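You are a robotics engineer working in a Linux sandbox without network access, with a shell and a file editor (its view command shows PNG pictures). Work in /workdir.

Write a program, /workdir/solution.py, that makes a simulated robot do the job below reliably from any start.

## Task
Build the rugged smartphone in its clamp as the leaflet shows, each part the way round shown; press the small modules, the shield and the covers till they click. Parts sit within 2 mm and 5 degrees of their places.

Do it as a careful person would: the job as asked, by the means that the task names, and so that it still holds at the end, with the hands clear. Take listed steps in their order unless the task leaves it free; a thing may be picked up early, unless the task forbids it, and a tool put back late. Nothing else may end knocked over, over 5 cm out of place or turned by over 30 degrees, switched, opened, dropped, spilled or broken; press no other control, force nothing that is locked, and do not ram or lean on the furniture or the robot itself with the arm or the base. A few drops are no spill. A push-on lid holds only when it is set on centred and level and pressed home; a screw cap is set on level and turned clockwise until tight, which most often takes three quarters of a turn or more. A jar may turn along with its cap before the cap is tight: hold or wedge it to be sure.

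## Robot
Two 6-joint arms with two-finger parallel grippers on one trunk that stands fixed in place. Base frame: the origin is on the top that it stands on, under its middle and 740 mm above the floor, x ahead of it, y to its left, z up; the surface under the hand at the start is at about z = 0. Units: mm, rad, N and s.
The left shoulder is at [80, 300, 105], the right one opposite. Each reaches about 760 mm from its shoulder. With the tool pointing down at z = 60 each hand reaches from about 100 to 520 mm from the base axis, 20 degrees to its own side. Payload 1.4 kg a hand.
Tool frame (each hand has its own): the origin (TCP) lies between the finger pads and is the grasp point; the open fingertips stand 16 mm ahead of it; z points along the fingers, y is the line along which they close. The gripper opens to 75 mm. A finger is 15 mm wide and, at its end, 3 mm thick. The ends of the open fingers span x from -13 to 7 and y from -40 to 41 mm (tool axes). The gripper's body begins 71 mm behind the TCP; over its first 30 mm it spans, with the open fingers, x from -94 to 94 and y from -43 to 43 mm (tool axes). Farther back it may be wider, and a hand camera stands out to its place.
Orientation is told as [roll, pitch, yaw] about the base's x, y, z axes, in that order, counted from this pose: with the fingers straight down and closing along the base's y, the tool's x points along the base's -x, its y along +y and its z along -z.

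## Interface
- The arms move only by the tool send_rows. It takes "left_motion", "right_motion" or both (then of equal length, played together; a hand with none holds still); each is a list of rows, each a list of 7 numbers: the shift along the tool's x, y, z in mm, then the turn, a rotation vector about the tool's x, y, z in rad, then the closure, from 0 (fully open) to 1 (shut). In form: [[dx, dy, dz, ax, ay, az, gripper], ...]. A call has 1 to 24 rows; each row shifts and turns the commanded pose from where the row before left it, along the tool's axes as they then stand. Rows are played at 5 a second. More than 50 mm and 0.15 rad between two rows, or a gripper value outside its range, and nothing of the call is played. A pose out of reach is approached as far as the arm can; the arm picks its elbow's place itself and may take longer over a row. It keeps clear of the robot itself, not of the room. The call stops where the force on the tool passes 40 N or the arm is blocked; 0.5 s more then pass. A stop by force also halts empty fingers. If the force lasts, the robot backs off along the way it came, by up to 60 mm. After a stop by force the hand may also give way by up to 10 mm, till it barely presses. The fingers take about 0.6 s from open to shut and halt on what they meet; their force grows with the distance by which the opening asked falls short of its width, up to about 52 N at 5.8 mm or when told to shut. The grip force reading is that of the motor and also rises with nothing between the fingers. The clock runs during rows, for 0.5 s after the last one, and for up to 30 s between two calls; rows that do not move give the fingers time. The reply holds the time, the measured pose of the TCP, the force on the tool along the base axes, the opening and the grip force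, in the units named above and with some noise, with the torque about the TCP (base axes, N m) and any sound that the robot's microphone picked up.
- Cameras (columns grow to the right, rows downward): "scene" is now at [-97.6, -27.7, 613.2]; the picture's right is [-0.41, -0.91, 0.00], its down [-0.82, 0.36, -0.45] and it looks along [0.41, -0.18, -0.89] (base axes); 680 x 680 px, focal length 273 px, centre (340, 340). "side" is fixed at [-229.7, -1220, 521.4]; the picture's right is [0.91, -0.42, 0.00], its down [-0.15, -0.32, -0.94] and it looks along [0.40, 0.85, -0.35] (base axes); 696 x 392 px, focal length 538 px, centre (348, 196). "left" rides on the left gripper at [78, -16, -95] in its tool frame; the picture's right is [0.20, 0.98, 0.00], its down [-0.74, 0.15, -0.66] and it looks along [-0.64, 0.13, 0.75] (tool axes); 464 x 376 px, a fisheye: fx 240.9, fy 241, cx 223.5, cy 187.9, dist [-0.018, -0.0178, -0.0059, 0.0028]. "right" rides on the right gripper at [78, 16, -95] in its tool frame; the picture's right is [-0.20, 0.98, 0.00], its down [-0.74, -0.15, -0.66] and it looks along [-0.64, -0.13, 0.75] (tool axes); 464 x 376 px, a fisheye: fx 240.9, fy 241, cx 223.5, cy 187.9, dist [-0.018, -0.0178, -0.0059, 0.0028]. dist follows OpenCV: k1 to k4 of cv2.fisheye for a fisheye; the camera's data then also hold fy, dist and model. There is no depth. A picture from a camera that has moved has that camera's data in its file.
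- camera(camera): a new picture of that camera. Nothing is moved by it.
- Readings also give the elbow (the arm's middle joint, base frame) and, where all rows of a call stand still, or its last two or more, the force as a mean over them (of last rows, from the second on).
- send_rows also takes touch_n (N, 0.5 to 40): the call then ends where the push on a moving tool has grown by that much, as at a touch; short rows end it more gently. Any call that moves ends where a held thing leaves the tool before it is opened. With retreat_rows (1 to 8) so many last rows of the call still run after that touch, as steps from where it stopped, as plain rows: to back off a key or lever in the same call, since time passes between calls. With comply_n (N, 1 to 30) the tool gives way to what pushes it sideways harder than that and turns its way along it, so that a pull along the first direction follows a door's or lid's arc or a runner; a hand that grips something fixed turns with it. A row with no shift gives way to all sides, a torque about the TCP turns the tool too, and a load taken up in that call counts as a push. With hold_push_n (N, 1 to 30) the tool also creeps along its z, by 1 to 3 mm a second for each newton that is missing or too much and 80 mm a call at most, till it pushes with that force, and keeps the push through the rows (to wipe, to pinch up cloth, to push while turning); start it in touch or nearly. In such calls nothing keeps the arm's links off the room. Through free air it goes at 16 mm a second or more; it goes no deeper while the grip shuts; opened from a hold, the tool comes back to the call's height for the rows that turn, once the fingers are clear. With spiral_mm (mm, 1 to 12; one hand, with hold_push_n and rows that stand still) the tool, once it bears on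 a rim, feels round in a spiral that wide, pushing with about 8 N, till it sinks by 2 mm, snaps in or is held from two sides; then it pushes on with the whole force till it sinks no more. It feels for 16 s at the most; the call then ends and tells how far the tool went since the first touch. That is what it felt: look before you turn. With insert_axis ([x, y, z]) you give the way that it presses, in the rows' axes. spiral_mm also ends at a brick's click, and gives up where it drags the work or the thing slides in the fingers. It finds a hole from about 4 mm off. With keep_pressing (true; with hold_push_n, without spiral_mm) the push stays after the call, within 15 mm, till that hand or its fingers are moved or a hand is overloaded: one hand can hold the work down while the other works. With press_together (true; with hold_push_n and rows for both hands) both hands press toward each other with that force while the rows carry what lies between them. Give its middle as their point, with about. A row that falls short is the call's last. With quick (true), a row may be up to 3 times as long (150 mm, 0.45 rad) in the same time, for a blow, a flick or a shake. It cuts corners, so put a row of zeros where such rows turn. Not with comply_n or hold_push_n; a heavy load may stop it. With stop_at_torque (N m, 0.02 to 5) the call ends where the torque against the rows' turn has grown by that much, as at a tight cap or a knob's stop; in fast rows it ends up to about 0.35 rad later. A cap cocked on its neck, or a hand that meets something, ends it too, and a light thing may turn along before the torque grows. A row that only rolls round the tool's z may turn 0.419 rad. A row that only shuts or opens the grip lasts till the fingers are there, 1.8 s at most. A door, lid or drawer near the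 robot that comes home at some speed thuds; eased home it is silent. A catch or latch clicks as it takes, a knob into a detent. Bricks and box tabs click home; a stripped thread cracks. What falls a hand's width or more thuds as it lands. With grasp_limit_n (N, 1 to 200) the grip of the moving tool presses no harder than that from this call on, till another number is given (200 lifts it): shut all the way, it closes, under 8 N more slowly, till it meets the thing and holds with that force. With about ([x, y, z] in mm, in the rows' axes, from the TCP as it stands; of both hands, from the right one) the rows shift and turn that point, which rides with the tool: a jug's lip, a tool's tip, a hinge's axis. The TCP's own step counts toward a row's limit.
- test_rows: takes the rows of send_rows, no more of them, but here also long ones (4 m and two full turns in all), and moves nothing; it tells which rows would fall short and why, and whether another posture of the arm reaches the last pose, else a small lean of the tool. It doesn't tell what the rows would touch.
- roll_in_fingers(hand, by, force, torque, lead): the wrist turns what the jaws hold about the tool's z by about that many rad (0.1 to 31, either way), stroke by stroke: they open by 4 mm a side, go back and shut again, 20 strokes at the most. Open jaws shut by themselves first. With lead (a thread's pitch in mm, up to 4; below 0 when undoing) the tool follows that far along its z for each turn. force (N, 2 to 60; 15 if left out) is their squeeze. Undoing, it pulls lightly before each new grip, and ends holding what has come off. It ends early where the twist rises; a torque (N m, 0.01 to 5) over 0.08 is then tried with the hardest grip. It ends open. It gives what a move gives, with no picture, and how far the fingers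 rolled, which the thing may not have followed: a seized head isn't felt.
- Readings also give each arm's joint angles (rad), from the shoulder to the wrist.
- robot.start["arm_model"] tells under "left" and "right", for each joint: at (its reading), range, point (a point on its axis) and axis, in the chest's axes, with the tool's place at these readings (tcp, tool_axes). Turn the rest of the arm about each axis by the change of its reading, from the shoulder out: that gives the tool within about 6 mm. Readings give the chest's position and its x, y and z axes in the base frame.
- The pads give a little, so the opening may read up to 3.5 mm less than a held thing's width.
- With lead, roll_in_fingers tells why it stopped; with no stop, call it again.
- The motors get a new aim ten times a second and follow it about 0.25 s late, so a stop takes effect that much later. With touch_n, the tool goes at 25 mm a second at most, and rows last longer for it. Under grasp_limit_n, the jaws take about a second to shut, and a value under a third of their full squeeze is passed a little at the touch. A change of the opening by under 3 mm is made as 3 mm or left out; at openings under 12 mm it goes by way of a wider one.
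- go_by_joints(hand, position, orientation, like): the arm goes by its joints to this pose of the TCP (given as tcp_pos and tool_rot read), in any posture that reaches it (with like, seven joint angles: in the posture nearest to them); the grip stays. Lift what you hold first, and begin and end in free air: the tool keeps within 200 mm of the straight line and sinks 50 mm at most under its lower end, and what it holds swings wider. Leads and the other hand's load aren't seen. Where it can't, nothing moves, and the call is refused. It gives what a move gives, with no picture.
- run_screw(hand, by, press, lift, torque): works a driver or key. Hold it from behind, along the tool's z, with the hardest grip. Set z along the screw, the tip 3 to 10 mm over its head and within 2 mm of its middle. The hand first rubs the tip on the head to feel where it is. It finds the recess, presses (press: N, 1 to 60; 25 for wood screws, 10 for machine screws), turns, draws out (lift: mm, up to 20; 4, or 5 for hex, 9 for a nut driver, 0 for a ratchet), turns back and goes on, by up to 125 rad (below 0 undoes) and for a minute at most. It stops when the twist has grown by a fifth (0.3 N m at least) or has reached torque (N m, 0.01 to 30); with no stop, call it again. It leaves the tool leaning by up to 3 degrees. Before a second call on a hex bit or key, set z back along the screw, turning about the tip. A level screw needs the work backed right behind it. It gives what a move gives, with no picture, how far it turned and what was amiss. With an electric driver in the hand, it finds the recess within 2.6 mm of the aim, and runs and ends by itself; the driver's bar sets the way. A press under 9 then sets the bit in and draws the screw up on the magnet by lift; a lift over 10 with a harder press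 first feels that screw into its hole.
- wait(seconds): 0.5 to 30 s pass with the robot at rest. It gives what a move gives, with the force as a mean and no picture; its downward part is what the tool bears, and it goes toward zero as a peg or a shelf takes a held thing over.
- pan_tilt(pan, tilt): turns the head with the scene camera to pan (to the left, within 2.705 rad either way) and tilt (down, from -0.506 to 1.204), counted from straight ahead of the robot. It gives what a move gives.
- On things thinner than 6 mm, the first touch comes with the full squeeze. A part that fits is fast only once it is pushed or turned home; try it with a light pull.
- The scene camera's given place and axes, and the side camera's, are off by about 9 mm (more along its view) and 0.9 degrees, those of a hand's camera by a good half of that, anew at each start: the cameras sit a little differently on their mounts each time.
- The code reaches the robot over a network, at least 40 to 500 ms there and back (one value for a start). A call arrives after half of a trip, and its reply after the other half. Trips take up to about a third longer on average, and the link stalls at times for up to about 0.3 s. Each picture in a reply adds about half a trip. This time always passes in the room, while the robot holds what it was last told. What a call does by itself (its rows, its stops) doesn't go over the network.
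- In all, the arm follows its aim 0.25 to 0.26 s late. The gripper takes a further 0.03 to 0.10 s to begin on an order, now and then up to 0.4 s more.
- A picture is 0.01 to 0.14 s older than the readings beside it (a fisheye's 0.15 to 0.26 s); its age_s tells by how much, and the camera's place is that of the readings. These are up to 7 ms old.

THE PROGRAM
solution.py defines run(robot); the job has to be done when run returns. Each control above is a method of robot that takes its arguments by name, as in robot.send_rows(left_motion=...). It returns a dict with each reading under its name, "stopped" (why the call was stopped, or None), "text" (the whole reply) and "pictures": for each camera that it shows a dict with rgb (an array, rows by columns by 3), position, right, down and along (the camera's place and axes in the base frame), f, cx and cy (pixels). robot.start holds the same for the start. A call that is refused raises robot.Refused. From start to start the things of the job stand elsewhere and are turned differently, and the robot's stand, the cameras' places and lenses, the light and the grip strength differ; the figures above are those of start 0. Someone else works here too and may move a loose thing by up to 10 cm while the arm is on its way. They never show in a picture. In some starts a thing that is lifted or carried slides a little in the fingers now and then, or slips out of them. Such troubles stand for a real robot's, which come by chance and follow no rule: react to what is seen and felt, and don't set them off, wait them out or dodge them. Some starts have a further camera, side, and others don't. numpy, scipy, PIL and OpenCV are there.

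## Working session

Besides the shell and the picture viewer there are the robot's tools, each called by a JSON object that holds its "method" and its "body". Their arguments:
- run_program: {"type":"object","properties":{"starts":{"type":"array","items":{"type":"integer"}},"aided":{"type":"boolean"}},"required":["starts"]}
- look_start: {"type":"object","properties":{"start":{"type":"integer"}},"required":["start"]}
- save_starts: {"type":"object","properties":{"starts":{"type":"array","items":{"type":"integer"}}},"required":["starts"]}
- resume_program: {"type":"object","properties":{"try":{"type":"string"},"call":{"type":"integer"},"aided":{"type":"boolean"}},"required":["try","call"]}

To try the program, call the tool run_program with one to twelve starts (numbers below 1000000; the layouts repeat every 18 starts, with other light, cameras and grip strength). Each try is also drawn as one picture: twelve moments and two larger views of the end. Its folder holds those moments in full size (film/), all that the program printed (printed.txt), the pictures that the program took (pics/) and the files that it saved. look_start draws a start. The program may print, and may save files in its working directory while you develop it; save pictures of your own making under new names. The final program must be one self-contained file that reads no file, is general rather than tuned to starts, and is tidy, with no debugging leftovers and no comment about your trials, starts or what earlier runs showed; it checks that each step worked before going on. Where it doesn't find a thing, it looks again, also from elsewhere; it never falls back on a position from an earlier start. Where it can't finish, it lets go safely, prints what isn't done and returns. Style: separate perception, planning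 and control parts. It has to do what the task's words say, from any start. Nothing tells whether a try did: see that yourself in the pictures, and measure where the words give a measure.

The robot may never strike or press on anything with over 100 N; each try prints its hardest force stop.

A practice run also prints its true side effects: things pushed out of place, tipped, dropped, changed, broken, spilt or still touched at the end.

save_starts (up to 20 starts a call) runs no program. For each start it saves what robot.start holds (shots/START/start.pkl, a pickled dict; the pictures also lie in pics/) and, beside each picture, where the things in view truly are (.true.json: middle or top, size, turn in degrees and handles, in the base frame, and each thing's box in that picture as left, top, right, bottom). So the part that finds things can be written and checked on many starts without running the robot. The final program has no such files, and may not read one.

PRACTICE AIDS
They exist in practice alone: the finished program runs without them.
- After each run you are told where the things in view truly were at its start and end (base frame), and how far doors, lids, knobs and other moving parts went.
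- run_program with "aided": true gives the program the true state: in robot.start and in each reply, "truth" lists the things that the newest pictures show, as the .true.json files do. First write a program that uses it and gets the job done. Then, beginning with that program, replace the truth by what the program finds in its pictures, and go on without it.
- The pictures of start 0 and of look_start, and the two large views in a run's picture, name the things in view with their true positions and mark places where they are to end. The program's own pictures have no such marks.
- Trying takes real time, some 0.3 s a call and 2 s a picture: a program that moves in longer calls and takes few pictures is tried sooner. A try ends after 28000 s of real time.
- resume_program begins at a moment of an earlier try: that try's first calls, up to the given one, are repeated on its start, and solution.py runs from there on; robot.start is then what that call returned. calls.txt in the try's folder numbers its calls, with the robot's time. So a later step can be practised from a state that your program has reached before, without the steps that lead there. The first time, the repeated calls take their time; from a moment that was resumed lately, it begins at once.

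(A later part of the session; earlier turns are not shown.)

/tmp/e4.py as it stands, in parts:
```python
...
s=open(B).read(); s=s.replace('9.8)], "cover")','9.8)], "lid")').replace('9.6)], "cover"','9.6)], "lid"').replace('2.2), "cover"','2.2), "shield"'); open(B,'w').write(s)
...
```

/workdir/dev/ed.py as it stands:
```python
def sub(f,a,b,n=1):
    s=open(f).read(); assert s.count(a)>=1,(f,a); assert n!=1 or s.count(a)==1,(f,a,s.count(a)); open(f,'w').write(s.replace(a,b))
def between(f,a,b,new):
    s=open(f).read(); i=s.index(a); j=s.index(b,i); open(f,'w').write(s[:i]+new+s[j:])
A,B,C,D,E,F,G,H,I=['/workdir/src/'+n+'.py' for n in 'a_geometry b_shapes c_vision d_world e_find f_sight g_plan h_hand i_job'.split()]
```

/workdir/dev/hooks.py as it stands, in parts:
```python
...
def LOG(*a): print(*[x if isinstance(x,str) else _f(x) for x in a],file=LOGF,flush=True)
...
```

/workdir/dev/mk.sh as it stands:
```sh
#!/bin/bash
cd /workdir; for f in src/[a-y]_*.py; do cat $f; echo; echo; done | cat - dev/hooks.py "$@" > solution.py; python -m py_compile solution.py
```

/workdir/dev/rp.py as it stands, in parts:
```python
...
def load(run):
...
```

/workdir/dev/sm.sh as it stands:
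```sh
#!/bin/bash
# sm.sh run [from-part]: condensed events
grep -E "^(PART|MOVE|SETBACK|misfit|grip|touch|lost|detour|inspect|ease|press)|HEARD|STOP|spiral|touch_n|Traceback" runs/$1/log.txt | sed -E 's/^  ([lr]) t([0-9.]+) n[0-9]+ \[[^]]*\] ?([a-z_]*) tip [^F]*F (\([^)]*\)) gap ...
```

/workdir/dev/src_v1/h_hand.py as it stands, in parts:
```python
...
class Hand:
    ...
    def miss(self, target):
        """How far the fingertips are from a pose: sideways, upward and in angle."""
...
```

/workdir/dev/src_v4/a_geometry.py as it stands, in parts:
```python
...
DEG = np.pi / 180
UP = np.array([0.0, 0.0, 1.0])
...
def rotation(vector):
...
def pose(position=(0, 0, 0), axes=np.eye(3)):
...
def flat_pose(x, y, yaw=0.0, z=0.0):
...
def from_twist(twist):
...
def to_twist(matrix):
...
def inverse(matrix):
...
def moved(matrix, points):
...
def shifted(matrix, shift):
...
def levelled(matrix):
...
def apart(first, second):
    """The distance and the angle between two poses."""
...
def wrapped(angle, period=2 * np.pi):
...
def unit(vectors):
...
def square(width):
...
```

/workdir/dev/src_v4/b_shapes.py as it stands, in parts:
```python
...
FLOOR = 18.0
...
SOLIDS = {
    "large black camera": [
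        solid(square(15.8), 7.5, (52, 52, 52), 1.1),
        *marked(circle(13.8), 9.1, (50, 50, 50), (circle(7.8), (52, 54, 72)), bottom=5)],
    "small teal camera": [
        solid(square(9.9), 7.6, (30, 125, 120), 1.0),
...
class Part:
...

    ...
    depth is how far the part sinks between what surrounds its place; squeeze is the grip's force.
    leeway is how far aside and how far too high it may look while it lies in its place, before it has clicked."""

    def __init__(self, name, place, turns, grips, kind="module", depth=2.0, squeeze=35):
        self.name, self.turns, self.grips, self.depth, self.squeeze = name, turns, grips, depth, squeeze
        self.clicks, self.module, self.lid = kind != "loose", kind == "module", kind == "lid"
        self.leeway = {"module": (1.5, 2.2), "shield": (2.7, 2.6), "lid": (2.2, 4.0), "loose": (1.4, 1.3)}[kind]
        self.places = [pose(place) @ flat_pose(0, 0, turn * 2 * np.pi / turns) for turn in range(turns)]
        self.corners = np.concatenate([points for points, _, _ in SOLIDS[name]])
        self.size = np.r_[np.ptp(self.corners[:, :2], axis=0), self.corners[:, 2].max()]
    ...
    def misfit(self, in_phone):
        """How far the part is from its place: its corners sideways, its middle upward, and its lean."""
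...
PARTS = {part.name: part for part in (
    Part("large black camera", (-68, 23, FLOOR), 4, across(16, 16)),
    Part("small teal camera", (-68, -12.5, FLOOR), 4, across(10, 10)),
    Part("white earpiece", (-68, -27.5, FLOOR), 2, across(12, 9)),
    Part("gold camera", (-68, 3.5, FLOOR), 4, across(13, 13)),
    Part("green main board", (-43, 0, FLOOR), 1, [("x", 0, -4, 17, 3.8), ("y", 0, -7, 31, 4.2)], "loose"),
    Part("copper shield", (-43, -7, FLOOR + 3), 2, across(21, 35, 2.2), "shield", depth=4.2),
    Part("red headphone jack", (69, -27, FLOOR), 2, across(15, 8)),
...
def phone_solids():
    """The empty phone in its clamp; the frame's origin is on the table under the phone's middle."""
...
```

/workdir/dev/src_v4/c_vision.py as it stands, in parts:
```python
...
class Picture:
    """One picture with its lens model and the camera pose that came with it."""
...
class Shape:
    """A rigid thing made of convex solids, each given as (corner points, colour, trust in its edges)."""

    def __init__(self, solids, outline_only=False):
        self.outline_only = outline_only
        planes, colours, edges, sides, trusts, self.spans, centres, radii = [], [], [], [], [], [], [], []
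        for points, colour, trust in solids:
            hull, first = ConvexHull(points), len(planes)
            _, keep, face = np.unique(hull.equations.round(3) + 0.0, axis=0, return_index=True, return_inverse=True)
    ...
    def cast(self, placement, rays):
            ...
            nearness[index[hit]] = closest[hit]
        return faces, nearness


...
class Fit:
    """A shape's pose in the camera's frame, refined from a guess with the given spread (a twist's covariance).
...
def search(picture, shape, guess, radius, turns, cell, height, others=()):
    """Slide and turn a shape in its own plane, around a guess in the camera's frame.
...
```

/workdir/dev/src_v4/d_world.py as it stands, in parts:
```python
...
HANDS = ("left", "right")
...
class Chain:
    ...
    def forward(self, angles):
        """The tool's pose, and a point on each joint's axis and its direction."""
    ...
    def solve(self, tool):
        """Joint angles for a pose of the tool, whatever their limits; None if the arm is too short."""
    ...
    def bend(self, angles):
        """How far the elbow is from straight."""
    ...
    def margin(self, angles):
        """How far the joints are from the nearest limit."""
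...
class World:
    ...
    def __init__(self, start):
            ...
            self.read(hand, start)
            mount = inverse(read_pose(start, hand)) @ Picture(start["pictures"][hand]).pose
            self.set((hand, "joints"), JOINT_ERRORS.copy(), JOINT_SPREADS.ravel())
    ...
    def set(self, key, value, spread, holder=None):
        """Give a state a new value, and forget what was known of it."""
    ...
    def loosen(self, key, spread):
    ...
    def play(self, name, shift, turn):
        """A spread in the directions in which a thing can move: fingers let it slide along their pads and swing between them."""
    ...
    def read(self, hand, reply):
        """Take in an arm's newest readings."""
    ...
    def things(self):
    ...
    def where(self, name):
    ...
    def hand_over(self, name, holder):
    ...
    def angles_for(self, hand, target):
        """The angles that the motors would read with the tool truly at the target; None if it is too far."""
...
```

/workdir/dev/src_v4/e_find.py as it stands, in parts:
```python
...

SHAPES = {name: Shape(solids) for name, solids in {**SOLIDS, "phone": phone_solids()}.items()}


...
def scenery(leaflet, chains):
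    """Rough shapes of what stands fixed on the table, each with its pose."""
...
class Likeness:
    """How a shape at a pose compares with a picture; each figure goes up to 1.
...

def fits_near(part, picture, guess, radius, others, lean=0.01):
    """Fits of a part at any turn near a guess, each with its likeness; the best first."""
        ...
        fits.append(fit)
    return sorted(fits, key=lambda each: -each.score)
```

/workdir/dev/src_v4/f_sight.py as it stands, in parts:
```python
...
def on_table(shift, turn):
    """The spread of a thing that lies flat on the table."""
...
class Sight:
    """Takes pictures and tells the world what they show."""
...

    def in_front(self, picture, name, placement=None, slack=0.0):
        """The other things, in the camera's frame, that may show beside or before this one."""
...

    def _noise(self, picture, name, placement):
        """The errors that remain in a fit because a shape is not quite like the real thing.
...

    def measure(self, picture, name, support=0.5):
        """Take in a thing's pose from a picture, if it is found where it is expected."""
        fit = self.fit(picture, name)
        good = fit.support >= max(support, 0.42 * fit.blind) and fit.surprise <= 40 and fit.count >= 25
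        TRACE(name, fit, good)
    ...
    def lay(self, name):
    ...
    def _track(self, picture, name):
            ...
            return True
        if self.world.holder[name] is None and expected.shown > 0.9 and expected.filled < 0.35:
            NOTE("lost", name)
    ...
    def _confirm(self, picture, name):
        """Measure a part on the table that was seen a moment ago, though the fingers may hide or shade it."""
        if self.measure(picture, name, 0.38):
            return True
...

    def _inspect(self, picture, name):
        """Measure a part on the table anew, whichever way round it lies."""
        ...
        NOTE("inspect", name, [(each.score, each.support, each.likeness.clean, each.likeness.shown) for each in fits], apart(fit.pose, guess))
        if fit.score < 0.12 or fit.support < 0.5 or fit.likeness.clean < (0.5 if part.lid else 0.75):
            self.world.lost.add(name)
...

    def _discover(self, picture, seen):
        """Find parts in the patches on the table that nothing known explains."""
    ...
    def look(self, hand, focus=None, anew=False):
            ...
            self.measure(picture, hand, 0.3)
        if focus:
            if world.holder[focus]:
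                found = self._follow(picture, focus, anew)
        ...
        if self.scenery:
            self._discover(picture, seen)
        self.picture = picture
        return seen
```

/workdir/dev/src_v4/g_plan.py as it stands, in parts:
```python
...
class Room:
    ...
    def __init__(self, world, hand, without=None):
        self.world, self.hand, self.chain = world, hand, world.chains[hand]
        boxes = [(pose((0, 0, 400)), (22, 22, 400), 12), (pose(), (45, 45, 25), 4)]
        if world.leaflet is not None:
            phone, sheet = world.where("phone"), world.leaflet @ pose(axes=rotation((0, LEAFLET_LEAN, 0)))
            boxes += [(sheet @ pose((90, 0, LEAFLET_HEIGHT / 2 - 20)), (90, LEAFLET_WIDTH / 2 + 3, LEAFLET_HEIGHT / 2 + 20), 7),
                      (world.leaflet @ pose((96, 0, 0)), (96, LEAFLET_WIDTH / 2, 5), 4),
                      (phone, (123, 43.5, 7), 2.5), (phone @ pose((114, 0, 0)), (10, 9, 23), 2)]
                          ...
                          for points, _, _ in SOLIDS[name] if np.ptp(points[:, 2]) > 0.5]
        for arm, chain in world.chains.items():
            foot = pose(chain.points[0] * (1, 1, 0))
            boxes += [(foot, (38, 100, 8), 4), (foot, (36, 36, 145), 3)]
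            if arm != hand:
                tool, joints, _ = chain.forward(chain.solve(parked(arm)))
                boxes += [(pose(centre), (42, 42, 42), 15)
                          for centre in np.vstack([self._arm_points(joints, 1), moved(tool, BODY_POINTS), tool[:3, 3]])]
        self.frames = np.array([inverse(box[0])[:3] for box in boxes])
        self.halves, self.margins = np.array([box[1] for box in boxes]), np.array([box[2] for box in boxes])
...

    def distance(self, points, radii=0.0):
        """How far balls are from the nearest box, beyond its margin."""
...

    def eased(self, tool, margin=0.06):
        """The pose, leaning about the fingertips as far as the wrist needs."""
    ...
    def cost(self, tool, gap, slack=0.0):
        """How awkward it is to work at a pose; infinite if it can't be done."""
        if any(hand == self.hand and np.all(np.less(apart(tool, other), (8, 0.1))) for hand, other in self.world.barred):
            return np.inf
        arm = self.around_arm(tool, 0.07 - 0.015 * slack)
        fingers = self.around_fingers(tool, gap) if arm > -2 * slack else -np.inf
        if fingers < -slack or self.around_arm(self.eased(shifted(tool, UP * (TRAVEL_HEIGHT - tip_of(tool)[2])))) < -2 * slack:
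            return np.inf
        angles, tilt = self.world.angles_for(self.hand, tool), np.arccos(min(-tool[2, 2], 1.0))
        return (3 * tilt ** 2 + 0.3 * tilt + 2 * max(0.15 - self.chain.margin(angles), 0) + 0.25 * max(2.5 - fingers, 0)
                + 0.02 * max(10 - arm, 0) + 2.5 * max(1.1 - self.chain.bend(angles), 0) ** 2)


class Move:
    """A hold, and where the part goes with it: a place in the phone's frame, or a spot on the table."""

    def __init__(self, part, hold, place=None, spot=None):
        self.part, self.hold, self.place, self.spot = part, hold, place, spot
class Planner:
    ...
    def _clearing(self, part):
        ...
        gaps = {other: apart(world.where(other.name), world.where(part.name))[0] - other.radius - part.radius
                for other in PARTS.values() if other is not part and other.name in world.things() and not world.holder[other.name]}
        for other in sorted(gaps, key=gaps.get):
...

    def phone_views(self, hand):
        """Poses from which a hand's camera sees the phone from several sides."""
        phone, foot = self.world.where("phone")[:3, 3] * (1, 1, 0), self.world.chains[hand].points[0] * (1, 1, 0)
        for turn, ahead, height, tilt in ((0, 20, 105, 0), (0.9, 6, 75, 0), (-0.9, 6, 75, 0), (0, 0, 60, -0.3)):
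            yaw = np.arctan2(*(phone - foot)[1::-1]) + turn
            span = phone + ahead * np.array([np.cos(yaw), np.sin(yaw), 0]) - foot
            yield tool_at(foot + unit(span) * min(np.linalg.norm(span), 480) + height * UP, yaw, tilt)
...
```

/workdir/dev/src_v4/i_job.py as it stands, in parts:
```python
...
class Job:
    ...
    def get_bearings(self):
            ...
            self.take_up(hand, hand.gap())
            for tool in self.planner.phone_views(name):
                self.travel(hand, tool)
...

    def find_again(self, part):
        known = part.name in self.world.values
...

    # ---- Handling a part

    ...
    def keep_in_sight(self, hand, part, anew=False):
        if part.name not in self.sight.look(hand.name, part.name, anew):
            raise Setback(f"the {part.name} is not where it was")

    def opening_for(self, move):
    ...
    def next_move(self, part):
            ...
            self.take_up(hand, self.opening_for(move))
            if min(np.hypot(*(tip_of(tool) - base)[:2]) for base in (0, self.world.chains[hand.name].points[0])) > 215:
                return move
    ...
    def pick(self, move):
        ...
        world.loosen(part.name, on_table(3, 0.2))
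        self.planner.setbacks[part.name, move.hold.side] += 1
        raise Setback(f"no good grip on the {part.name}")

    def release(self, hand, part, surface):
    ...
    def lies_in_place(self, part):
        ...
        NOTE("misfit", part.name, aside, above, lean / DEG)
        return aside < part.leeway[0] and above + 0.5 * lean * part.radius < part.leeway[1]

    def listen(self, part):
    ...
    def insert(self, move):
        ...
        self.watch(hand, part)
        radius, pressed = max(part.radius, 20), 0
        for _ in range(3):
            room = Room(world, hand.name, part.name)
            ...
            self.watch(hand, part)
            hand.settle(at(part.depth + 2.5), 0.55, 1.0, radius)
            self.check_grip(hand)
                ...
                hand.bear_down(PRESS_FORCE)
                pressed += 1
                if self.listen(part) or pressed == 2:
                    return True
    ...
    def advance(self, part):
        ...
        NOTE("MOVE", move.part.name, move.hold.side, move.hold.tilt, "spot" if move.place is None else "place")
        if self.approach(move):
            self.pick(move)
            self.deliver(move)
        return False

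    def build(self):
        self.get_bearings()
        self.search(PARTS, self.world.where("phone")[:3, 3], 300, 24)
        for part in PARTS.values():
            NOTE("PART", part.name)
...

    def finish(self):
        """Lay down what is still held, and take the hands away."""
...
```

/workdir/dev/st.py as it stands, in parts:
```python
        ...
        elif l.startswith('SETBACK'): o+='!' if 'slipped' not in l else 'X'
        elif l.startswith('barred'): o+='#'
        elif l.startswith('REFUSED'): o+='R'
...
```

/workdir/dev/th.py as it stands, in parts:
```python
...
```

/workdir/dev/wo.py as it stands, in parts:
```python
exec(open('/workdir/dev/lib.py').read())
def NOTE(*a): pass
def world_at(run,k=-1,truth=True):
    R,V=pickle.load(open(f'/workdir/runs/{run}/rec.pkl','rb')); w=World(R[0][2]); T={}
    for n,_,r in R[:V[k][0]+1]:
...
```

```bash
cd /workdir && cat > /tmp/e.py <<'EOF'
exec(open('/workdir/dev/ed.py').read())
# backdrops
sub(C,'''each given as (corner points, colour, trust in its edges)."""

    def __init__(self, solids, outline_only=False):
        self.outline_only = outline_only
''','''each given as (corner points, colour, trust in its edges).

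    A backdrop looks the same, but counts as so much farther away that it hides nothing that lies on it."""

    def __init__(self, solids, outline_only=False, backdrop=False):
        self.outline_only, self.nearer = outline_only, 0.8 if backdrop else 1.0
''')
sub(C,"        return faces, nearness\n","        return faces, nearness * self.nearer\n")
sub(E,'''SHAPES = {name: Shape(solids) for name, solids in {**SOLIDS, "phone": phone_solids()}.items()}
''','''SHAPES, BACKDROPS = ({name: Shape(solids, backdrop=backdrop) for name, solids in {**SOLIDS, "phone": phone_solids()}.items()}
                     for backdrop in (False, True))
''')
between(E,"def fits_near(","    return sorted(fits",'''def fits_near(part, picture, guess, radius, others, backdrop=None):
    """Fits of a part at any turn near a guess, each with its likeness; the best first.

    With the other things given once more as a backdrop, the part's distance and lean are left open too."""
    shape, period, eye = SHAPES[part.name], 2 * np.pi / part.turns, inverse(guess)[:3, 3]
    cell = max(0.8 * np.linalg.norm(eye) / picture.focal[0], part.radius / 20)
    count = int(period / min(1.8 * cell / part.radius, 0.26)) + 1
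    turns = wrapped(np.arange(count) * period / count, period)
    best, fits = search(picture, shape, guess, radius + 3 * cell, turns, cell, part.size[2] / 2, others)[0][1], []
    lean, depth, reaches = (0.15, 0.04, (6, 4, 3, 2, 1.5)) if backdrop else (0.01, 0, (4, 2, 1.5))
    for turn in (0, np.pi) if part.turns == 1 else (0,):
        start, spread = best @ flat_pose(0, 0, turn), np.diag(np.square([2 * cell, 2 * cell, 1.2, lean, lean, 0.15]))
        spread[:3, :3] += np.outer(*[depth * inverse(start)[:3, 3]] * 2)
        fit = Fit(picture, shape, start, spread, backdrop or others, reaches, 300)
        fit.likeness = Likeness(picture, shape, fit.pose, backdrop or others)
        fit.score = fit.support * fit.likeness.colours * np.sqrt(fit.likeness.filled)
        fits.append(fit)
''')
sub(B,'''        self.clicks, self.module, self.lid = kind != "loose", kind == "module", kind == "lid"
''','''        self.clicks, self.module, self.lid = kind != "loose", kind == "module", kind == "lid"
        self.hollow, self.base = kind in ("shield", "lid"), base
''')
sub(B,'depth=2.0, squeeze=35):','depth=2.0, squeeze=35, base=None):')
sub(B,'"shield", depth=4.2)','"shield", depth=4.2, base="green main board")')
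sub(B,"    leeway is how far aside","    base is the part that it sits on. leeway is how far aside")
between(F,"    def in_front(","    def _noise(",'''    def in_front(self, picture, name, placement=None, slack=0.0, on_top=False):
        """The other things, in the camera's frame, that may show beside or before this one.

        What a hollow part goes over is only its backdrop; so is everything for a part that lies on top."""
        world, camera = self.world, inverse(self.world.camera(picture)[0])
        placement = camera @ world.where(name) if placement is None else placement
        radius = np.linalg.norm(self.shape(name).corners, axis=1).max() + slack
        covering, bodies = name in PARTS and PARTS[name].hollow and world.holder[name], []
        for other in world.things() + [picture.camera] * (picture.camera in HANDS):
            place = camera @ world.where(other)
            reach = radius / np.linalg.norm(placement[:3, 3]) + (
                np.linalg.norm(self.shape(other).corners, axis=1).max() / np.linalg.norm(place[:3, 3]))
            if other != name and np.linalg.norm(unit(place[:3, 3]) - unit(placement[:3, 3])) < reach:
                beneath = other in SHAPES and (on_top or covering and not (other in PARTS and PARTS[other].lid))
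                bodies.append((BACKDROPS[other] if beneath else self.shape(other), place))
        return bodies

''')
sub(F,'''    def measure(self, picture, name, support=0.5):
        """Take in a thing's pose from a picture, if it is found where it is expected."""
        fit = self.fit(picture, name)
''','''    def measure(self, picture, name, support=0.5, play=np.zeros(6)):
        """Take in a thing's pose from a picture, if it is found where it is expected."""
        fit = self.fit(picture, name, play)
''')
sub(F,'''        if self.world.holder[name] is None and expected.shown''','''        if self.world.holder[name] == "phone" and not PARTS[name].clicks:
            return self.measure(picture, name, 0.65, on_table(1.5, 0.02))
        if self.world.holder[name] is None and expected.shown''')
between(F,'''        if self.measure(picture, name, 0.38):''','''    def _inspect(''','''        if self.measure(picture, name, 0.38) or self.measure(picture, name, 0.58, on_table(2.5, 0.12)):
            return True
        faint = self.fit(picture, name)
        shaded = faint.surprise <= 40 and (faint.support > 0.22 or self.likeness(picture, name).filled > 0.8)
        return shaded or self._inspect(picture, name)

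''')
between(F,'''        if fit.score < 0.12 or fit.support < 0.5''','''    def _discover(''','''        stayed = np.all(np.less(apart(fit.pose, guess), (4, 0.2)))
        if fit.score < 0.12 or fit.support < (0.35 if stayed else 0.5) or fit.likeness.clean < (0.5 if part.lid else 0.75):
            return False
        if not stayed or not self.measure(picture, name, 0.58):
            self._lay(picture, name, fit)
        return True

    def _recover(self, picture, name):
        """Find a part near where it was last, though it may have come to lie at a slant on other things."""
        world, camera, fits = self.world, self.world.camera(picture)[0], []
        for height, lean in itertools.product((5, FLOOR + 1, FLOOR + 9), ((0, 0), (0.35, 0), (-0.35, 0), (0, 0.35), (0, -0.35))):
            guess = inverse(camera) @ pose((*world.where(name)[:2, 3], height), rotation((*lean, 0)))
            fits += fits_near(PARTS[name], picture, guess, 50, *(self.in_front(picture, name, guess, 50, on_top) for on_top in (False, True)))
        fit = max(fits, key=lambda each: each.score * each.likeness.shown)
        NOTE("recover", name, fit.score, fit.support, fit.likeness.shown, to_twist(camera @ fit.pose))
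        if fit.score < 0.2 or fit.support < 0.5 or fit.likeness.shown < 0.7:
            return False
        world.set(name, inverse(world.where("phone")) @ camera @ fit.pose, [8, 8, 8, 0.2, 0.2, 0.2], "phone")
        self.accept(picture, name, fit)
        return True

''')
sub(F,'''        if focus:
            if world.holder[focus]:''','''        if focus in world.things():
            if world.holder[focus]:''')
sub(F,'''            self._discover(picture, seen)
''','''            self._discover(picture, seen)
        if focus in world.lost and self._recover(picture, focus):
            seen.add(focus)
''')
# room
sub(G,'''        boxes = [(pose((0, 0, 400)), (22, 22, 400), 12), (pose(), (45, 45, 25), 4)]
''','''        boxes = [(pose((0, 0, 400)), (22, 22, 400), 12), (pose(), (45, 45, 25), 4)]
        for chain in world.chains.values():
            boxes += [(pose(chain.points[0] * (1, 1, 0)), *box) for box in (((38, 100, 8), 4), ((36, 36, 145), 3))]
        self.robot_boxes = len(boxes)
''')
between(G,'''        for arm, chain in world.chains.items():
            foot''','''        self.frames =''','''        for arm, chain in world.chains.items():
            if arm != hand:
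                tool, joints, _ = chain.forward(chain.solve(parked(arm)))
                boxes += [(pose(centre), (42, 42, 42), 15)
                          for centre in np.vstack([self._arm_points(joints, 1), moved(tool, BODY_POINTS), tool[:3, 3]])]
''')
between(G,"    def distance(self","    def eased(",'''    def distance(self, points, radii=0.0, squeeze=0.0):
        """How far balls are from the nearest box, beyond its margin. squeeze shrinks the robot's own body."""
        outside = np.abs(self.frames[:, :, :3] @ points.T + self.frames[:, :, 3:]) - self.halves[:, :, None]
        distance = np.linalg.norm(np.maximum(outside, 0), axis=1) + np.minimum(outside.max(1), 0)
        distance[:self.robot_boxes] += squeeze
        return (distance - self.margins[:, None] - radii).min(0)

    def around_fingers(self, tool, gap, squeeze=0.0):
        finger = FINGER_POINTS + (0, gap / 2, 0)
        return self.distance(moved(tool, np.vstack([finger, finger * (1, -1, 1)])), 0, squeeze).min()

    def around_arm(self, tool, margin=0.04, squeeze=0.0):
        """The room around the gripper's body and the arm; below zero also if the pose is out of reach."""
        angles = self.world.angles_for(self.hand, tool)
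        if self.chain.margin(angles) < margin:
            return -50.0
        joints = self.chain.forward(angles)[1]
        balls = np.vstack([moved(tool, BODY_POINTS), self._arm_points(joints, 2)[1:]])
        upper_arm = joints[1] + np.linspace(0, 0.6, 4)[:, None] * (joints[2] - joints[1])
        own = np.linalg.norm(balls[:4, None] - upper_arm, axis=2).min() - 80 + squeeze
        return min(self.distance(balls, 42, squeeze).min(), self.distance(moved(tool, BODY_CORNERS), 5, squeeze).min(),
                   own, balls[:, 2].min() - 50)

''')
between(G,'''        """How awkward it is to work at a pose''','''class Move:''','''        """How awkward it is to work at a pose; infinite if it can't be done.

        With slack, tight places count too, above all by the robot's body, which the robot itself keeps clear of."""
        if any(hand == self.hand and np.all(np.less(apart(tool, other), (8, 0.1))) for hand, other in self.world.barred):
            return np.inf
        squeeze, raised = 20 * slack, shifted(tool, UP * (TRAVEL_HEIGHT - tip_of(tool)[2]))
        arm = self.around_arm(tool, 0.07 - 0.015 * slack, squeeze)
        fingers = self.around_fingers(tool, gap, squeeze / 3) if arm > -2 * slack else -np.inf
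        if fingers < -slack or self.around_arm(self.eased(raised), squeeze=squeeze) < -2 * slack:
            return np.inf
        angles, tilt = self.world.angles_for(self.hand, tool), np.arccos(min(-tool[2, 2], 1.0))
        return (3 * tilt ** 2 + 0.3 * tilt + 2 * max(0.15 - self.chain.margin(angles), 0) + 0.25 * max(2.5 - fingers, 0)
                + 0.02 * max(10 + squeeze - arm, 0) + 2.5 * max(1.1 - self.chain.bend(angles), 0) ** 2)


''')
sub(G,'''if other is not part and other.name in world.things() and not world.holder[other.name]}''',
'''if other is not part and other.name in world.things() and other.name not in world.seated}''')
sub(G,'''    def phone_views(self, hand):
        """Poses from which a hand's camera sees the phone from several sides."""
        phone, foot = self.world.where("phone")[:3, 3] * (1, 1, 0), self.world.chains[hand].points[0] * (1, 1, 0)
''','''    def views_of(self, name, hand):
        """Poses from which a hand's camera sees a thing from several sides."""
        point, foot = self.world.where(name)[:3, 3] * (1, 1, 0), self.world.chains[hand].points[0] * (1, 1, 0)
''')
sub(G,"np.arctan2(*(phone - foot)[1::-1]) + turn","np.arctan2(*(point - foot)[1::-1]) + turn")
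sub(G,"span = phone + ahead","span = point + ahead")
sub(I,"self.planner.phone_views(name)",'self.planner.views_of("phone", name)')
between(I,"    def find_again(","    # ---- Handling a part",'''    def look_around(self, part):
        """Look from several sides where a part was last, which may lie on other things; tells whether it is found."""
        world, hand, sightings = self.world, self.working, 0
        room = Room(world, hand.name)
        for tool in map(room.eased, self.planner.views_of(part.name, hand.name)):
            if room.around_arm(tool) > 0:
                self.take_up(hand, 0)
                self.travel(hand, tool)
                sightings += part.name in self.sight.look(hand.name, part.name)
                if sightings and not world.holder[part.name]:
                    return True
        place = world.where(part.name)
        NOTE("misfit", part.name, "looked around", sightings, to_twist(place))
        if sightings < 2:
            world.hand_over(part.name, None)
            world.lost.add(part.name)
        elif place[2, 3] < 2 and place[2, 2] > np.cos(0.08):
            self.sight.lay(part.name)
        return sightings >= 2

    def find_again(self, part):
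        world, known = self.world, part.name in self.world.values
        centre = world.where(part.name if known else "phone")[:3, 3]
        if known:
            world.set(part.name, flat_pose(*centre[:2]), on_table(50, 1))
            world.lost.add(part.name)
        if not (known and self.working and self.look_around(part) or self.search([part.name], centre, 70 if known else 400, 30)):
            raise Unfinished(f"the {part.name} was not found")

''')
sub(I,'''        if part.name not in self.sight.look(hand.name, part.name, anew):
''','''        if part.name not in self.sight.look(hand.name, part.name, anew):
            self.world.lost.add(part.name)
''')
sub(I,"for base in (0, self.world.chains[hand.name].points[0])) > 215","for base in (0, self.world.chains[hand.name].points[0])) > 235")
sub(I,'''        self.planner.setbacks[part.name, move.hold.side] += 1
        raise Setback(f"no good grip''','''        raise Setback(f"no good grip''')
sub(I,'''        return aside < part.leeway[0] and above + 0.5 * lean * part.radius < part.leeway[1]
''','''        return aside < part.leeway[0] and above > -1.7 and above + 0.5 * lean * part.radius < part.leeway[1]
''')
sub(I,'''        else:
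            self.planner.setbacks[part.name, move.hold.side] += 1
            self.unload()''','''        else:
            raise Setback(f"the {part.name} did not go in")''')
sub(I,'''        if self.approach(move):
            self.pick(move)
            self.deliver(move)
        return False
''','''        try:
            if self.approach(move):
                self.pick(move)
                self.deliver(move)
        except Setback:
            setbacks[move.part.name, move.hold.side] += 1
            raise
        return False
''')
between(I,"    def build(self):","    def finish(",'''    def seat(self, part):
        """Work on a part till it is in its place; and on the part beneath it, should that get pushed out of its own."""
        NOTE("PART", part.name)
        self.world.seated.discard(part.name)
        for _ in range(20):
            if part.base and part.name not in self.clicked and not self.lies_in_place(PARTS[part.base]):
                self.seat(PARTS[part.base])
            try:
                if self.advance(part):
                    self.world.seated.add(part.name)
                    return
            except Setback as setback:
                print(f"Setback: {setback}.")
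                NOTE("SETBACK", setback)
        raise Unfinished(f"the {part.name} would not go into its place")

    def build(self):
        self.get_bearings()
        self.search(PARTS, self.world.where("phone")[:3, 3], 300, 24)
        for part in PARTS.values():
            self.seat(part)

''')
EOF
python /tmp/e.py && dev/mk.sh && cat > dev/sn.py <<'EOF'
exec(open('/workdir/dev/lib.py').read())
def _f(a):
    if isinstance(a,(float,np.floating)): return '%.2f'%a
    if isinstance(a,(list,tuple)): return '('+' '.join(_f(x) for x in a)+')'
    return re.sub(r'\s+',' ',str(a))
QUIET=[False]
def NOTE(*a):
    if not QUIET[0]: print(*map(_f,a))
def TRACE(name,fit,good): NOTE('   fit',name,fit.support,fit.count,fit.surprise,good)
class Run:
    def __init__(s,run): s.R,s.V=pickle.load(open(f'/workdir/runs/{run}/rec.pkl','rb')); s.S=pickle.load(open(f'/workdir/runs/{run}/snap.pkl','rb'))
    def at(s,i):
        w,h,focus,anew=s.S[i]; w=pickle.loads(w); sg=Sight(None,w); p=Picture(s.R[i][2]['pictures'][h],h); sg.take=lambda c:p
        sg.scenery=scenery(w.leaflet,w.chains); return w,sg,p,h,focus,anew
    def truth(s,i,name):
        for j in range(i,-1,-1):
            for t in s.R[j][2].get('truth') or []:
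                if t['name']==name: return t
EOF
cat > /tmp/t.py <<'EOF'
exec(open('/workdir/dev/sn.py').read())
r=Run('020_start43'); n='copper shield'; QUIET[0]=True
for i in sorted(r.S):
    w,sg,p,h,focus,anew=r.at(i)
    if focus==n and anew and w.holder[n]=='right' and 470<i<900:
        o=[]
        for extra in (0,0.06):
            w,sg,p,h,focus,anew=r.at(i); w.loosen(n,w.play(n,0,extra)); sg._locate(p); sg._follow(p,n,True); P=w.where(n)
            o.append('%5.1f %5.1f t%4.1f'%(*(moved(inverse(w.where('phone')),moved(P,(0,0,3))))[1:]+(7,0),np.arccos(P[2,2])/DEG))
        t=r.truth(i,n); print(i,*o,' true',t['centre'][0]-318,t['centre'][2],t['tilt'],sep=' | ')
EOF
OMP_NUM_THREADS=1 python /tmp/t.py | head -24
```

```text
477 |   1.2  24.9 t 7.1 |   2.2  23.2 t 5.6 |  true | 1.0 | 25.0 | 9
486 |   2.1  36.8 t 2.1 |   2.1  36.8 t 2.3 |  true | 2.0 | 40.0 | 10
497 |  -0.1  23.6 t 6.7 |  -1.7  26.2 t10.1 |  true | -2.0 | 26.0 | 12
522 |   0.9  25.8 t 6.7 |   0.9  25.8 t 6.4 |  true | 2.0 | 25.0 | 9
524 |   0.2  43.5 t 9.0 |   0.1  43.6 t10.5 |  true | 1.0 | 42.0 | 9
542 |   3.7  25.6 t 4.8 |   4.0  25.3 t 4.9 |  true | 4.0 | 26.0 | 7
550 |  -2.0  37.1 t 1.1 |  -2.0  37.1 t 1.0 |  true | 1.0 | 37.0 | 8
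561 |   1.0  27.5 t 7.0 |   0.9  27.5 t 7.2 |  true | 2.0 | 26.0 | 9
563 |  -1.3  36.9 t 0.9 |  -1.3  36.9 t 1.0 |  true | 2.0 | 36.0 | 9
575 |   0.9  27.1 t 0.5 |   0.9  27.1 t 0.5 |  true | 4.0 | 26.0 | 9
577 |  -0.6  37.6 t 0.7 |  -0.6  37.6 t 0.7 |  true | 3.0 | 36.0 | 9
606 | -85.8   3.0 t 0.6 | -85.8   3.0 t 1.8 |  true | -85.0 | 3.0 | 0
608 | -87.0  21.7 t 1.0 | -87.0  21.7 t 1.3 |  true | -86.0 | 22.0 | 0
621 |   1.8  23.8 t 5.9 |   1.6  24.1 t 6.8 |  true | 1.0 | 25.0 | 9
630 |  -2.2  34.3 t 2.1 |  -2.2  34.3 t 2.1 |  true | -3.0 | 38.0 | 10
646 |   1.0  26.3 t 1.1 |   1.0  26.3 t 1.2 |  true | 3.0 | 26.0 | 8
648 |  -0.9  35.7 t 1.2 |  -0.9  35.7 t 1.2 |  true | 2.0 | 35.0 | 8
662 |   0.8  27.1 t 1.4 |   0.8  27.1 t 1.6 |  true | 3.0 | 26.0 | 7
664 |   0.2  35.6 t 1.2 |   0.2  35.5 t 1.3 |  true | 3.0 | 35.0 | 7
688 | -84.1   3.0 t 0.8 | -84.1   3.1 t 3.0 |  true | -84.0 | 3.0 | 0
690 | -85.0  21.4 t 2.2 | -85.0  21.4 t 3.0 |  true | -85.0 | 22.0 | 0
707 |   0.3  26.7 t 1.2 |   0.3  26.7 t 2.0 |  true | 0.0 | 28.0 | 2
709 |  -0.7  36.7 t 1.7 |  -0.7  36.7 t 2.1 |  true | -1.0 | 38.0 | 2
718 |   0.4  26.7 t 1.7 |   0.4  26.7 t 1.7 |  true | 0.0 | 28.0 | 2
```

```bash
cd /workdir && cat > /tmp/e.py <<'EOF'
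exec(open('/workdir/dev/ed.py').read())
sub(B,'''        self.leeway = {"module": (1.5, 2.2), "shield": (2.7, 2.6), "lid": (2.2, 4.0), "loose": (1.4, 1.3)}[kind]
''','''        self.leeway = {"module": (1.5, 2.2), "shield": (2.7, 2.6), "lid": (2.2, 4.0), "loose": (1.4, 1.3)}[kind]
        self.tries = {"shield": 1, "lid": 2}.get(kind, 3)
''')
sub(B,'''before it has clicked."""''','''before it has clicked.
    tries is how often it is offered to its place with one grip: long parts swing in the fingers when they miss."""''')
sub(I,'''        radius, pressed = max(part.radius, 20), 0
        for _ in range(3):''','''        for _ in range(part.tries):''')
sub(I,"0.55, 1.0, radius)","0.55, 1.0, max(part.radius, 20))")
sub(I,'''                pressed += 1
                if self.listen(part) or pressed == 2:''','''                self.planner.setbacks[part.name, "held press"] += 1
                if self.listen(part) or self.planner.setbacks[part.name, "held press"] % 2 == 0:''')
sub(I,'''                return True
            self.watch(hand, part, 0.3, 0.02)''','''                return True
            self.watch(hand, part, 0.3, 0.04)''')
EOF
python /tmp/e.py; cat > /tmp/t.py <<'EOF'
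exec(open('/workdir/dev/sn.py').read())
TRACE=lambda *a:0
r=Run('020_start52'); n='silver battery'
for i in (603,605,607):
    w,sg,p,h,focus,anew=r.at(i); t=time.time(); print(i,n in sg.look(h,n),'%.1fs'%(time.time()-t),PARTS[n].misfit(inverse(w.where('phone'))@w.where(n)))
w,sg,p,h,focus,anew=r.at(573); print(sg.look(h,focus,anew))
r=Run('020_start50')
for i in (606,618):
    w,sg,p,h,focus,anew=r.at(i); print(sg.look(h,focus,anew))
exec(open('/workdir/dev/wo.py').read())
for run in ('020_start43','020_start29'):
    w,T,R=world_at(run,truth=False); part=PARTS['red headphone jack']; pl=Planner(w); print(w.where(part.name)[:2,3]); o=''
    for k in range(8):
        m=pl.next_move(part)
        if not m: break
        o+=' %s %s %s;'%(m.hold.side,m.hold.tilt,m.spot is None); w.barred.append((m.hold.hand,levelled(w.where(part.name))@m.hold.tool))
    print(o)
EOF
OMP_NUM_THREADS=1 python /tmp/t.py
```

```text
look right silver battery
recover silver battery 0.60 0.82 1.00 [377.38 -47.99 16.65 0.02 -0.01 -1.55]
603 True 4.4s (np.float64(1.141029298975738), np.float64(-1.444165504519848), np.float64(0.01575560650603541))
look right silver battery
recover silver battery 0.52 0.77 1.00 [376.59 -48.66 16.97 -0.01 -0.01 -1.55]
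605 True 4.5s (np.float64(0.27027074382729666), np.float64(-0.8808216859966649), np.float64(0.01125641843919466))
look right silver battery
recover silver battery 0.58 0.81 1.00 [376.16 -48.08 17.41 -0. 0.01 -1.54]
607 True 4.5s (np.float64(0.5399361202246453), np.float64(-0.6002875243647949), np.float64(0.012816055299064943))
look right silver battery
inspect silver battery ((0.31 0.50 0.87 1.00) (0.25 0.53 0.85 1.00)) (1.73 0.01)
{'silver battery', 'grey speaker cover', 'copper shield', 'gold camera', 'phone', 'small teal camera'}
look left silver buzzer
{'yellow card reader', 'silver buzzer', 'phone'}
look left silver buzzer
{'yellow card reader', 'silver buzzer', 'phone'}
[ 146.97 -328.14]
 ('right', 'y', 0) 0.15 True; ('right', 'x', 1) -0.12 False; ('right', 'x', 1) 0.0 False; ('right', 'y', 0) 0.3 True; ('right', 'x', 3) -0.12 False; ('right', 'x', 3) 0.15 False; ('right', 'x', 1) 0.15 False; ('right', 'x', 1) 0.3 False;
[ 102.42 -220.01]
 ('right', 'y', 2) 0.0 True; ('right', 'y', 0) 0.0 True; ('right', 'y', 2) -0.12 True; ('right', 'y', 0) -0.12 True; ('right', 'y', 0) 0.15 True; ('right', 'y', 2) 0.15 True; ('right', 'y', 2) -0.24 True; ('right', 'y', 0) -0.24 True;
```

```bash
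cd /workdir && cat > dev/inject.py <<'EOF'


# Fault injection: drops the part in the hand near the end of some carries.
import random
_send=Hand.send; DROPS=collections.Counter()
def send(s,rows,**o):
    job=JOB[0]; part=job.held_by(s); seed=int(abs(job.robot.start['left_tcp_pos'][2])*1000)
    if INJECT(job) and part and len(rows)>=5 and not o and not DROPS[part.name]:
        rnd=random.Random(seed+len(REC)); end=s.tool()
        for r in rows: end=end@from_twist(r)
        if apart(end,job.world.where('phone'))[0]<130 and rnd.random()<0.55:
            DROPS[part.name]+=1; k=max(len(rows)-rnd.choice((0,1,2,2,3,3,4)),2); _send(s,rows[:k-1]); gap=s.gap()
            s.closure=1-min(gap+8,75)/75; _send(s,rows[k-1:k]+[STILL]*2); LOG('INJECT',part.name); s.shift(12*UP); s.set_gap(0); return False
    return _send(s,rows,**o)
Hand.send=send
INJECT=lambda job:True
EOF
sed -i "s/        elif l.startswith('barred')/        elif l.startswith('recover'): o+='?'\n        elif l.startswith('barred')/" dev/st.py; dev/mk.sh
```

```text
(no output)
```

{"method": "run_program", "body": {"starts": [43,29,50], "aided": true}}

```text
start 43: the program ran to its end; ended at 1240 s after 858 calls; force stops 0; side effects: none; picture: runs/022_start43/film.png
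truly, at the start (base frame, mm): green main board middle [223.0, -198.0, 4.0], turned -106.0 degrees; silver battery middle [97.0, -51.0, 5.0], turned -173.0 degrees; large black camera middle [275.0, 36.0, 4.0], turned -110.0 degrees; gold camera middle [353.0, 112.0, 4.0], turned 3.0 degrees; small teal camera middle [426.0, -57.0, 4.0], turned -7.0 degrees; white earpiece middle [178.0, 58.0, 4.0], turned -92.0 degrees; loudspeaker middle [239.0, -510.0, 4.0], turned 81.0 degrees; blue charging module middle [399.0, -258.0, 4.0], turned 22.0 degrees; yellow card reader middle [300.0, -535.0, 3.0], turned -68.0 degrees; silver buzzer middle [350.0, 1.0, 3.0], turned 96.0 degrees; red headphone jack middle [159.0, -327.0, 4.0], turned -45.0 degrees; black camera cover middle [412.0, -486.0, 7.0], turned -109.0 degrees; grey speaker cover middle [91.0, -465.0, 7.0], turned 27.0 degrees; orange battery door middle [390.0, -670.0, 7.0], turned 140.0 degrees; copper shield middle [189.0, -39.0, 3.0], turned -64.0 degrees; leaflet middle [574.0, -200.0, 133.0], turned -90.0 degrees
truly, at the end (base frame, mm): green main board middle [325.0, -157.0, 22.0], turned -90.0 degrees; silver battery middle [325.0, -203.0, 23.0], turned -90.0 degrees; large black camera middle [348.0, -132.0, 23.0], turned 0.0 degrees; gold camera middle [328.0, -132.0, 23.0], turned -90.0 degrees; small teal camera middle [312.0, -132.0, 23.0], turned -90.0 degrees; white earpiece middle [297.0, -132.0, 22.0], turned 90.0 degrees; loudspeaker middle [345.0, -256.0, 22.0], turned 89.0 degrees; blue charging module middle [318.0, -270.0, 22.0], turned -90.0 degrees; yellow card reader middle [320.0, -246.0, 21.0], turned 1.0 degrees; red headphone jack middle [298.0, -269.0, 22.0], turned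 -90.0 degrees; black camera cover middle [325.0, -146.0, 28.0], turned -90.0 degrees; grey speaker cover middle [325.0, -257.0, 28.0], turned -89.0 degrees; orange battery door middle [325.0, -203.0, 28.0], turned 90.0 degrees; copper shield middle [318.0, -157.0, 24.0], turned -91.0 degrees; leaflet middle [574.0, -200.0, 133.0], turned -90.0 degrees
Setback: the blue charging module did not go in.
The phone is built.
calls 859 pics 219 cpu 266

start 29: the program ran to its end; ended at 1208 s after 863 calls; force stops 0; side effects: none; picture: runs/022_start29/film.png
truly, at the start (base frame, mm): green main board middle [345.0, 225.0, 4.0], turned -167.0 degrees; silver battery middle [160.0, 230.0, 5.0], turned -76.0 degrees; large black camera middle [214.0, 103.0, 4.0], turned 54.0 degrees; gold camera middle [249.0, 139.0, 4.0], turned -163.0 degrees; small teal camera middle [443.0, 39.0, 4.0], turned 55.0 degrees; white earpiece middle [318.0, 126.0, 4.0], turned -122.0 degrees; loudspeaker middle [312.0, -103.0, 4.0], turned 71.0 degrees; blue charging module middle [279.0, 69.0, 4.0], turned -140.0 degrees; yellow card reader middle [462.0, 136.0, 3.0], turned -151.0 degrees; silver buzzer middle [404.0, 184.0, 3.0], turned 30.0 degrees; red headphone jack middle [128.0, -157.0, 4.0], turned -17.0 degrees; black camera cover middle [107.0, 14.0, 7.0], turned -139.0 degrees; grey speaker cover middle [475.0, -224.0, 7.0], turned 126.0 degrees; orange battery door middle [289.0, -394.0, 7.0], turned -1.0 degrees; copper shield middle [283.0, 15.0, 3.0], turned -94.0 degrees; leaflet middle [622.0, 66.0, 133.0], turned -90.0 degrees
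truly, at the end (base frame, mm): green main board middle [375.0, 94.0, 23.0], turned -88.0 degrees; silver battery middle [375.0, 47.0, 23.0], turned -90.0 degrees; large black camera middle [398.0, 118.0, 23.0], turned -90.0 degrees; gold camera middle [378.0, 118.0, 23.0], turned -90.0 degrees; white earpiece middle [347.0, 118.0, 22.0], turned -90.0 degrees; loudspeaker middle [395.0, -6.0, 23.0], turned 90.0 degrees; blue charging module middle [368.0, -20.0, 22.0], turned -90.0 degrees; yellow card reader middle [370.0, 4.0, 21.0], turned 90.0 degrees; silver buzzer middle [349.0, 3.0, 23.0], turned 90.0 degrees; red headphone jack middle [348.0, -19.0, 22.0], turned 90.0 degrees; black camera cover middle [375.0, 104.0, 28.0], turned -90.0 degrees; grey speaker cover middle [375.0, -7.0, 28.0], turned -90.0 degrees; orange battery door middle [375.0, 47.0, 28.0], turned 90.0 degrees; copper shield middle [368.0, 93.0, 25.0], turned -89.0 degrees
Setback: no good grip on the white earpiece.
The phone is built.
calls 864 pics 199 cpu 198

start 50: the program ran to its end; ended at 1291 s after 821 calls; force stops 0; side effects: none; picture: runs/022_start50/film.png
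truly, at the start (base frame, mm): green main board middle [397.0, 30.0, 4.0], turned 8.0 degrees; silver battery middle [233.0, 367.0, 5.0], turned 161.0 degrees; large black camera middle [185.0, 271.0, 4.0], turned 96.0 degrees; gold camera middle [82.0, 2.0, 4.0], turned 108.0 degrees; small teal camera middle [189.0, 174.0, 4.0], turned 103.0 degrees; white earpiece middle [259.0, 104.0, 4.0], turned 125.0 degrees; loudspeaker middle [108.0, 111.0, 4.0], turned 36.0 degrees; blue charging module middle [367.0, 200.0, 4.0], turned 135.0 degrees; yellow card reader middle [275.0, -100.0, 3.0], turned 98.0 degrees; silver buzzer middle [118.0, 53.0, 3.0], turned -8.0 degrees; red headphone jack middle [417.0, 86.0, 4.0], turned 160.0 degrees; black camera cover middle [486.0, -256.0, 7.0], turned -42.0 degrees; grey speaker cover middle [116.0, -161.0, 7.0], turned 107.0 degrees; orange battery door middle [342.0, -279.0, 7.0], turned -10.0 degrees; copper shield middle [241.0, 223.0, 3.0], turned -120.0 degrees; leaflet middle [574.0, 50.0, 133.0], turned -90.0 degrees
truly, at the end (base frame, mm): green main board middle [323.0, 93.0, 21.0], turned -90.0 degrees; silver battery middle [325.0, 47.0, 23.0], turned -90.0 degrees; large black camera middle [348.0, 118.0, 23.0], turned -90.0 degrees; gold camera middle [328.0, 118.0, 23.0], turned 180.0 degrees; small teal camera middle [312.0, 118.0, 23.0], turned 90.0 degrees; white earpiece middle [297.0, 118.0, 22.0], turned -91.0 degrees; loudspeaker middle [345.0, -6.0, 22.0], turned -89.0 degrees; blue charging module middle [318.0, -20.0, 22.0], turned 90.0 degrees; yellow card reader middle [320.0, 4.0, 21.0], turned 0.0 degrees; silver buzzer middle [299.0, 3.0, 21.0], turned 90.0 degrees; black camera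 cover middle [325.0, 104.0, 28.0], turned -90.0 degrees; grey speaker cover middle [325.0, -7.0, 28.0], turned -90.0 degrees; orange battery door middle [325.0, 47.0, 28.0], turned -91.0 degrees; copper shield middle [316.0, 93.0, 23.0], turned -90.0 degrees
Setback: no good grip on the white earpiece.
Setback: the grey speaker cover is not where it was.
Setback: the orange battery door did not go in.
Setback: the orange battery door slipped out of the fingers.
The phone is built.
calls 822 pics 217 cpu 207
```

```bash
cd /workdir && python dev/st.py 022; python dev/th.py 022_start50 board | tr ';' '\n' | tail -5 | tr '\n' ';'; echo; W=120 dev/sm.sh 022_start50 green | grep -v -E "^(touch|insp|direct)" | head -12;  for p in board buzzer loudsp shield; do python dev/th.py 022_start29 $p | tr ';' '\n' | tail -5 | tr '\n' ';'; echo; done; W=120 dev/sm.sh 022_start29 green | grep -v -E "^(touch|insp|direct)" | head -14
```

```text
29   larC:pS smaC:pS earp:p!pS golC:psbS boar:ps shie:psb* jack:psb* modu:pS loud:pS buzz:dpsb* read:pSb*<pop, pop>PbPbp<pop>S batt:ps blaV:pS greV:psbsbPb* door:pSb*
43   larC:pS smaC:pppsb* earp:pS golC:dpS boar:ps shie:psb* jack:#####pS modu:psssb*<pop>!psb* loud:psb* buzz:pS read:psbSb*<pop>pS batt:dps blaV:psb* greV:pS door:psSb*
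50   larC:pS smaC:pS earp:p!pS golC:pS boar:ps shie:psb* jack:pS modu:pS loud:psb* buzz:pS read:psb* batt:ps blaV:dpsbS greV:p!????##dpS door:pssb*<pop>!X?PbPbp<pop>s
 #224 t397 board [325,94,33] y-90 t2 z[29,37]; #226 t398 board [325,93,26] y-90 t1 z[22,30]; #228 t417 board [325,93,22] y-90 t0 z[18,25]; #263 t470 board [323,93,21] y-90 t1 z[17,25]; ;
PART green main board
MOVE green main board (left y 0) -0.12 place
grip [-1.81 -0.33 0.39] -1.20
   l 416.8 spiral_mm (0.70 -1.70 9.90)
mf 0.90 -1.04 0.68 TRUE [325, 93] yaw -90 tilt 0 z [18, 25]
mf 0.53 -0.79 0.20 TRUE [325, 93] yaw -90 tilt 0 z [18, 25]
PART copper shield
mf 0.53 -0.79 0.20 TRUE [325, 93] yaw -90 tilt 0 z [18, 25]
MOVE copper shield (left x 3) 0.00 place
grip [-0.24 -0.48 0.47] -1.20
   l 470.4 spiral_mm (-6.30 1.50 8.50)
mf 0.27 -0.77 6.81 TRUE [317, 93] yaw -90 tilt 11 z [19, 32]
 #262 t413 board [375,93,22] y-89 t0 z[18,25]; #307 t470 board [375,93,22] y-90 t0 z[18,25]; #312 t475 board [376,92,28] y-90 t2 z[24,32]; #313 t476 board [375,94,23] y-88 t5 z[18,27]; ;
 #515 t762 buzzer [349,3,22] y90 t1 z[18,25]; #516 t763 buzzer [349,3,21] y90 t1 z[18,25]; #517 t764 buzzer [349,3,21] y90 t0 z[18,25]; #562 t818 buzzer [349,3,23] y90 t0 z[19,26]; ;
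 #430 t645 loudspeaker [394,-5,30] y90 t1 z[26,35]; #431 t646 loudspeaker [394,-6,28] y90 t1 z[24,32]; #433 t653 loudspeaker [395,-6,22] y90 t0 z[18,26]; #562 t818 loudspeaker [395,-6,23] y90 t0 z[19,27]; ;
 #311 t474 shield [368,93,24] y-91 t2 z[20,27]; #312 t475 shield [369,92,30] y-91 t2 z[27,33]; #313 t476 shield [368,94,25] y-89 t5 z[21,29]; #849 t1190 shield [368,93,25] y-89 t5 z[21,29]; ;
PART green main board
MOVE green main board (left x 1) 0.00 place
grip [0.21 -1.77 -1.65] -1.10
grip [0.25 0.32 -0.19] -1.10
   l 409.8 spiral_mm (0.50 0.20 8.90)
mf 0.37 0.33 1.64 TRUE [375, 93] yaw -89 tilt 1 z [18, 26]
mf 0.28 0.34 0.66 TRUE [375, 93] yaw -89 tilt 0 z [18, 25]
PART copper shield
mf 0.28 0.34 0.66 TRUE [375, 93] yaw -89 tilt 0 z [18, 25]
MOVE copper shield (left x 3) 0.00 place
grip [-0.67 0.46 1.65] -1.30
   l 470.4 spiral_mm (-1.60 1.40 10.20)
mf 0.61 -0.17 1.03 TRUE [367, 93] yaw -91 tilt 1 z [22, 28]
   l 473.9  (3.30 -0.70 14.30)  HEARD snap
```

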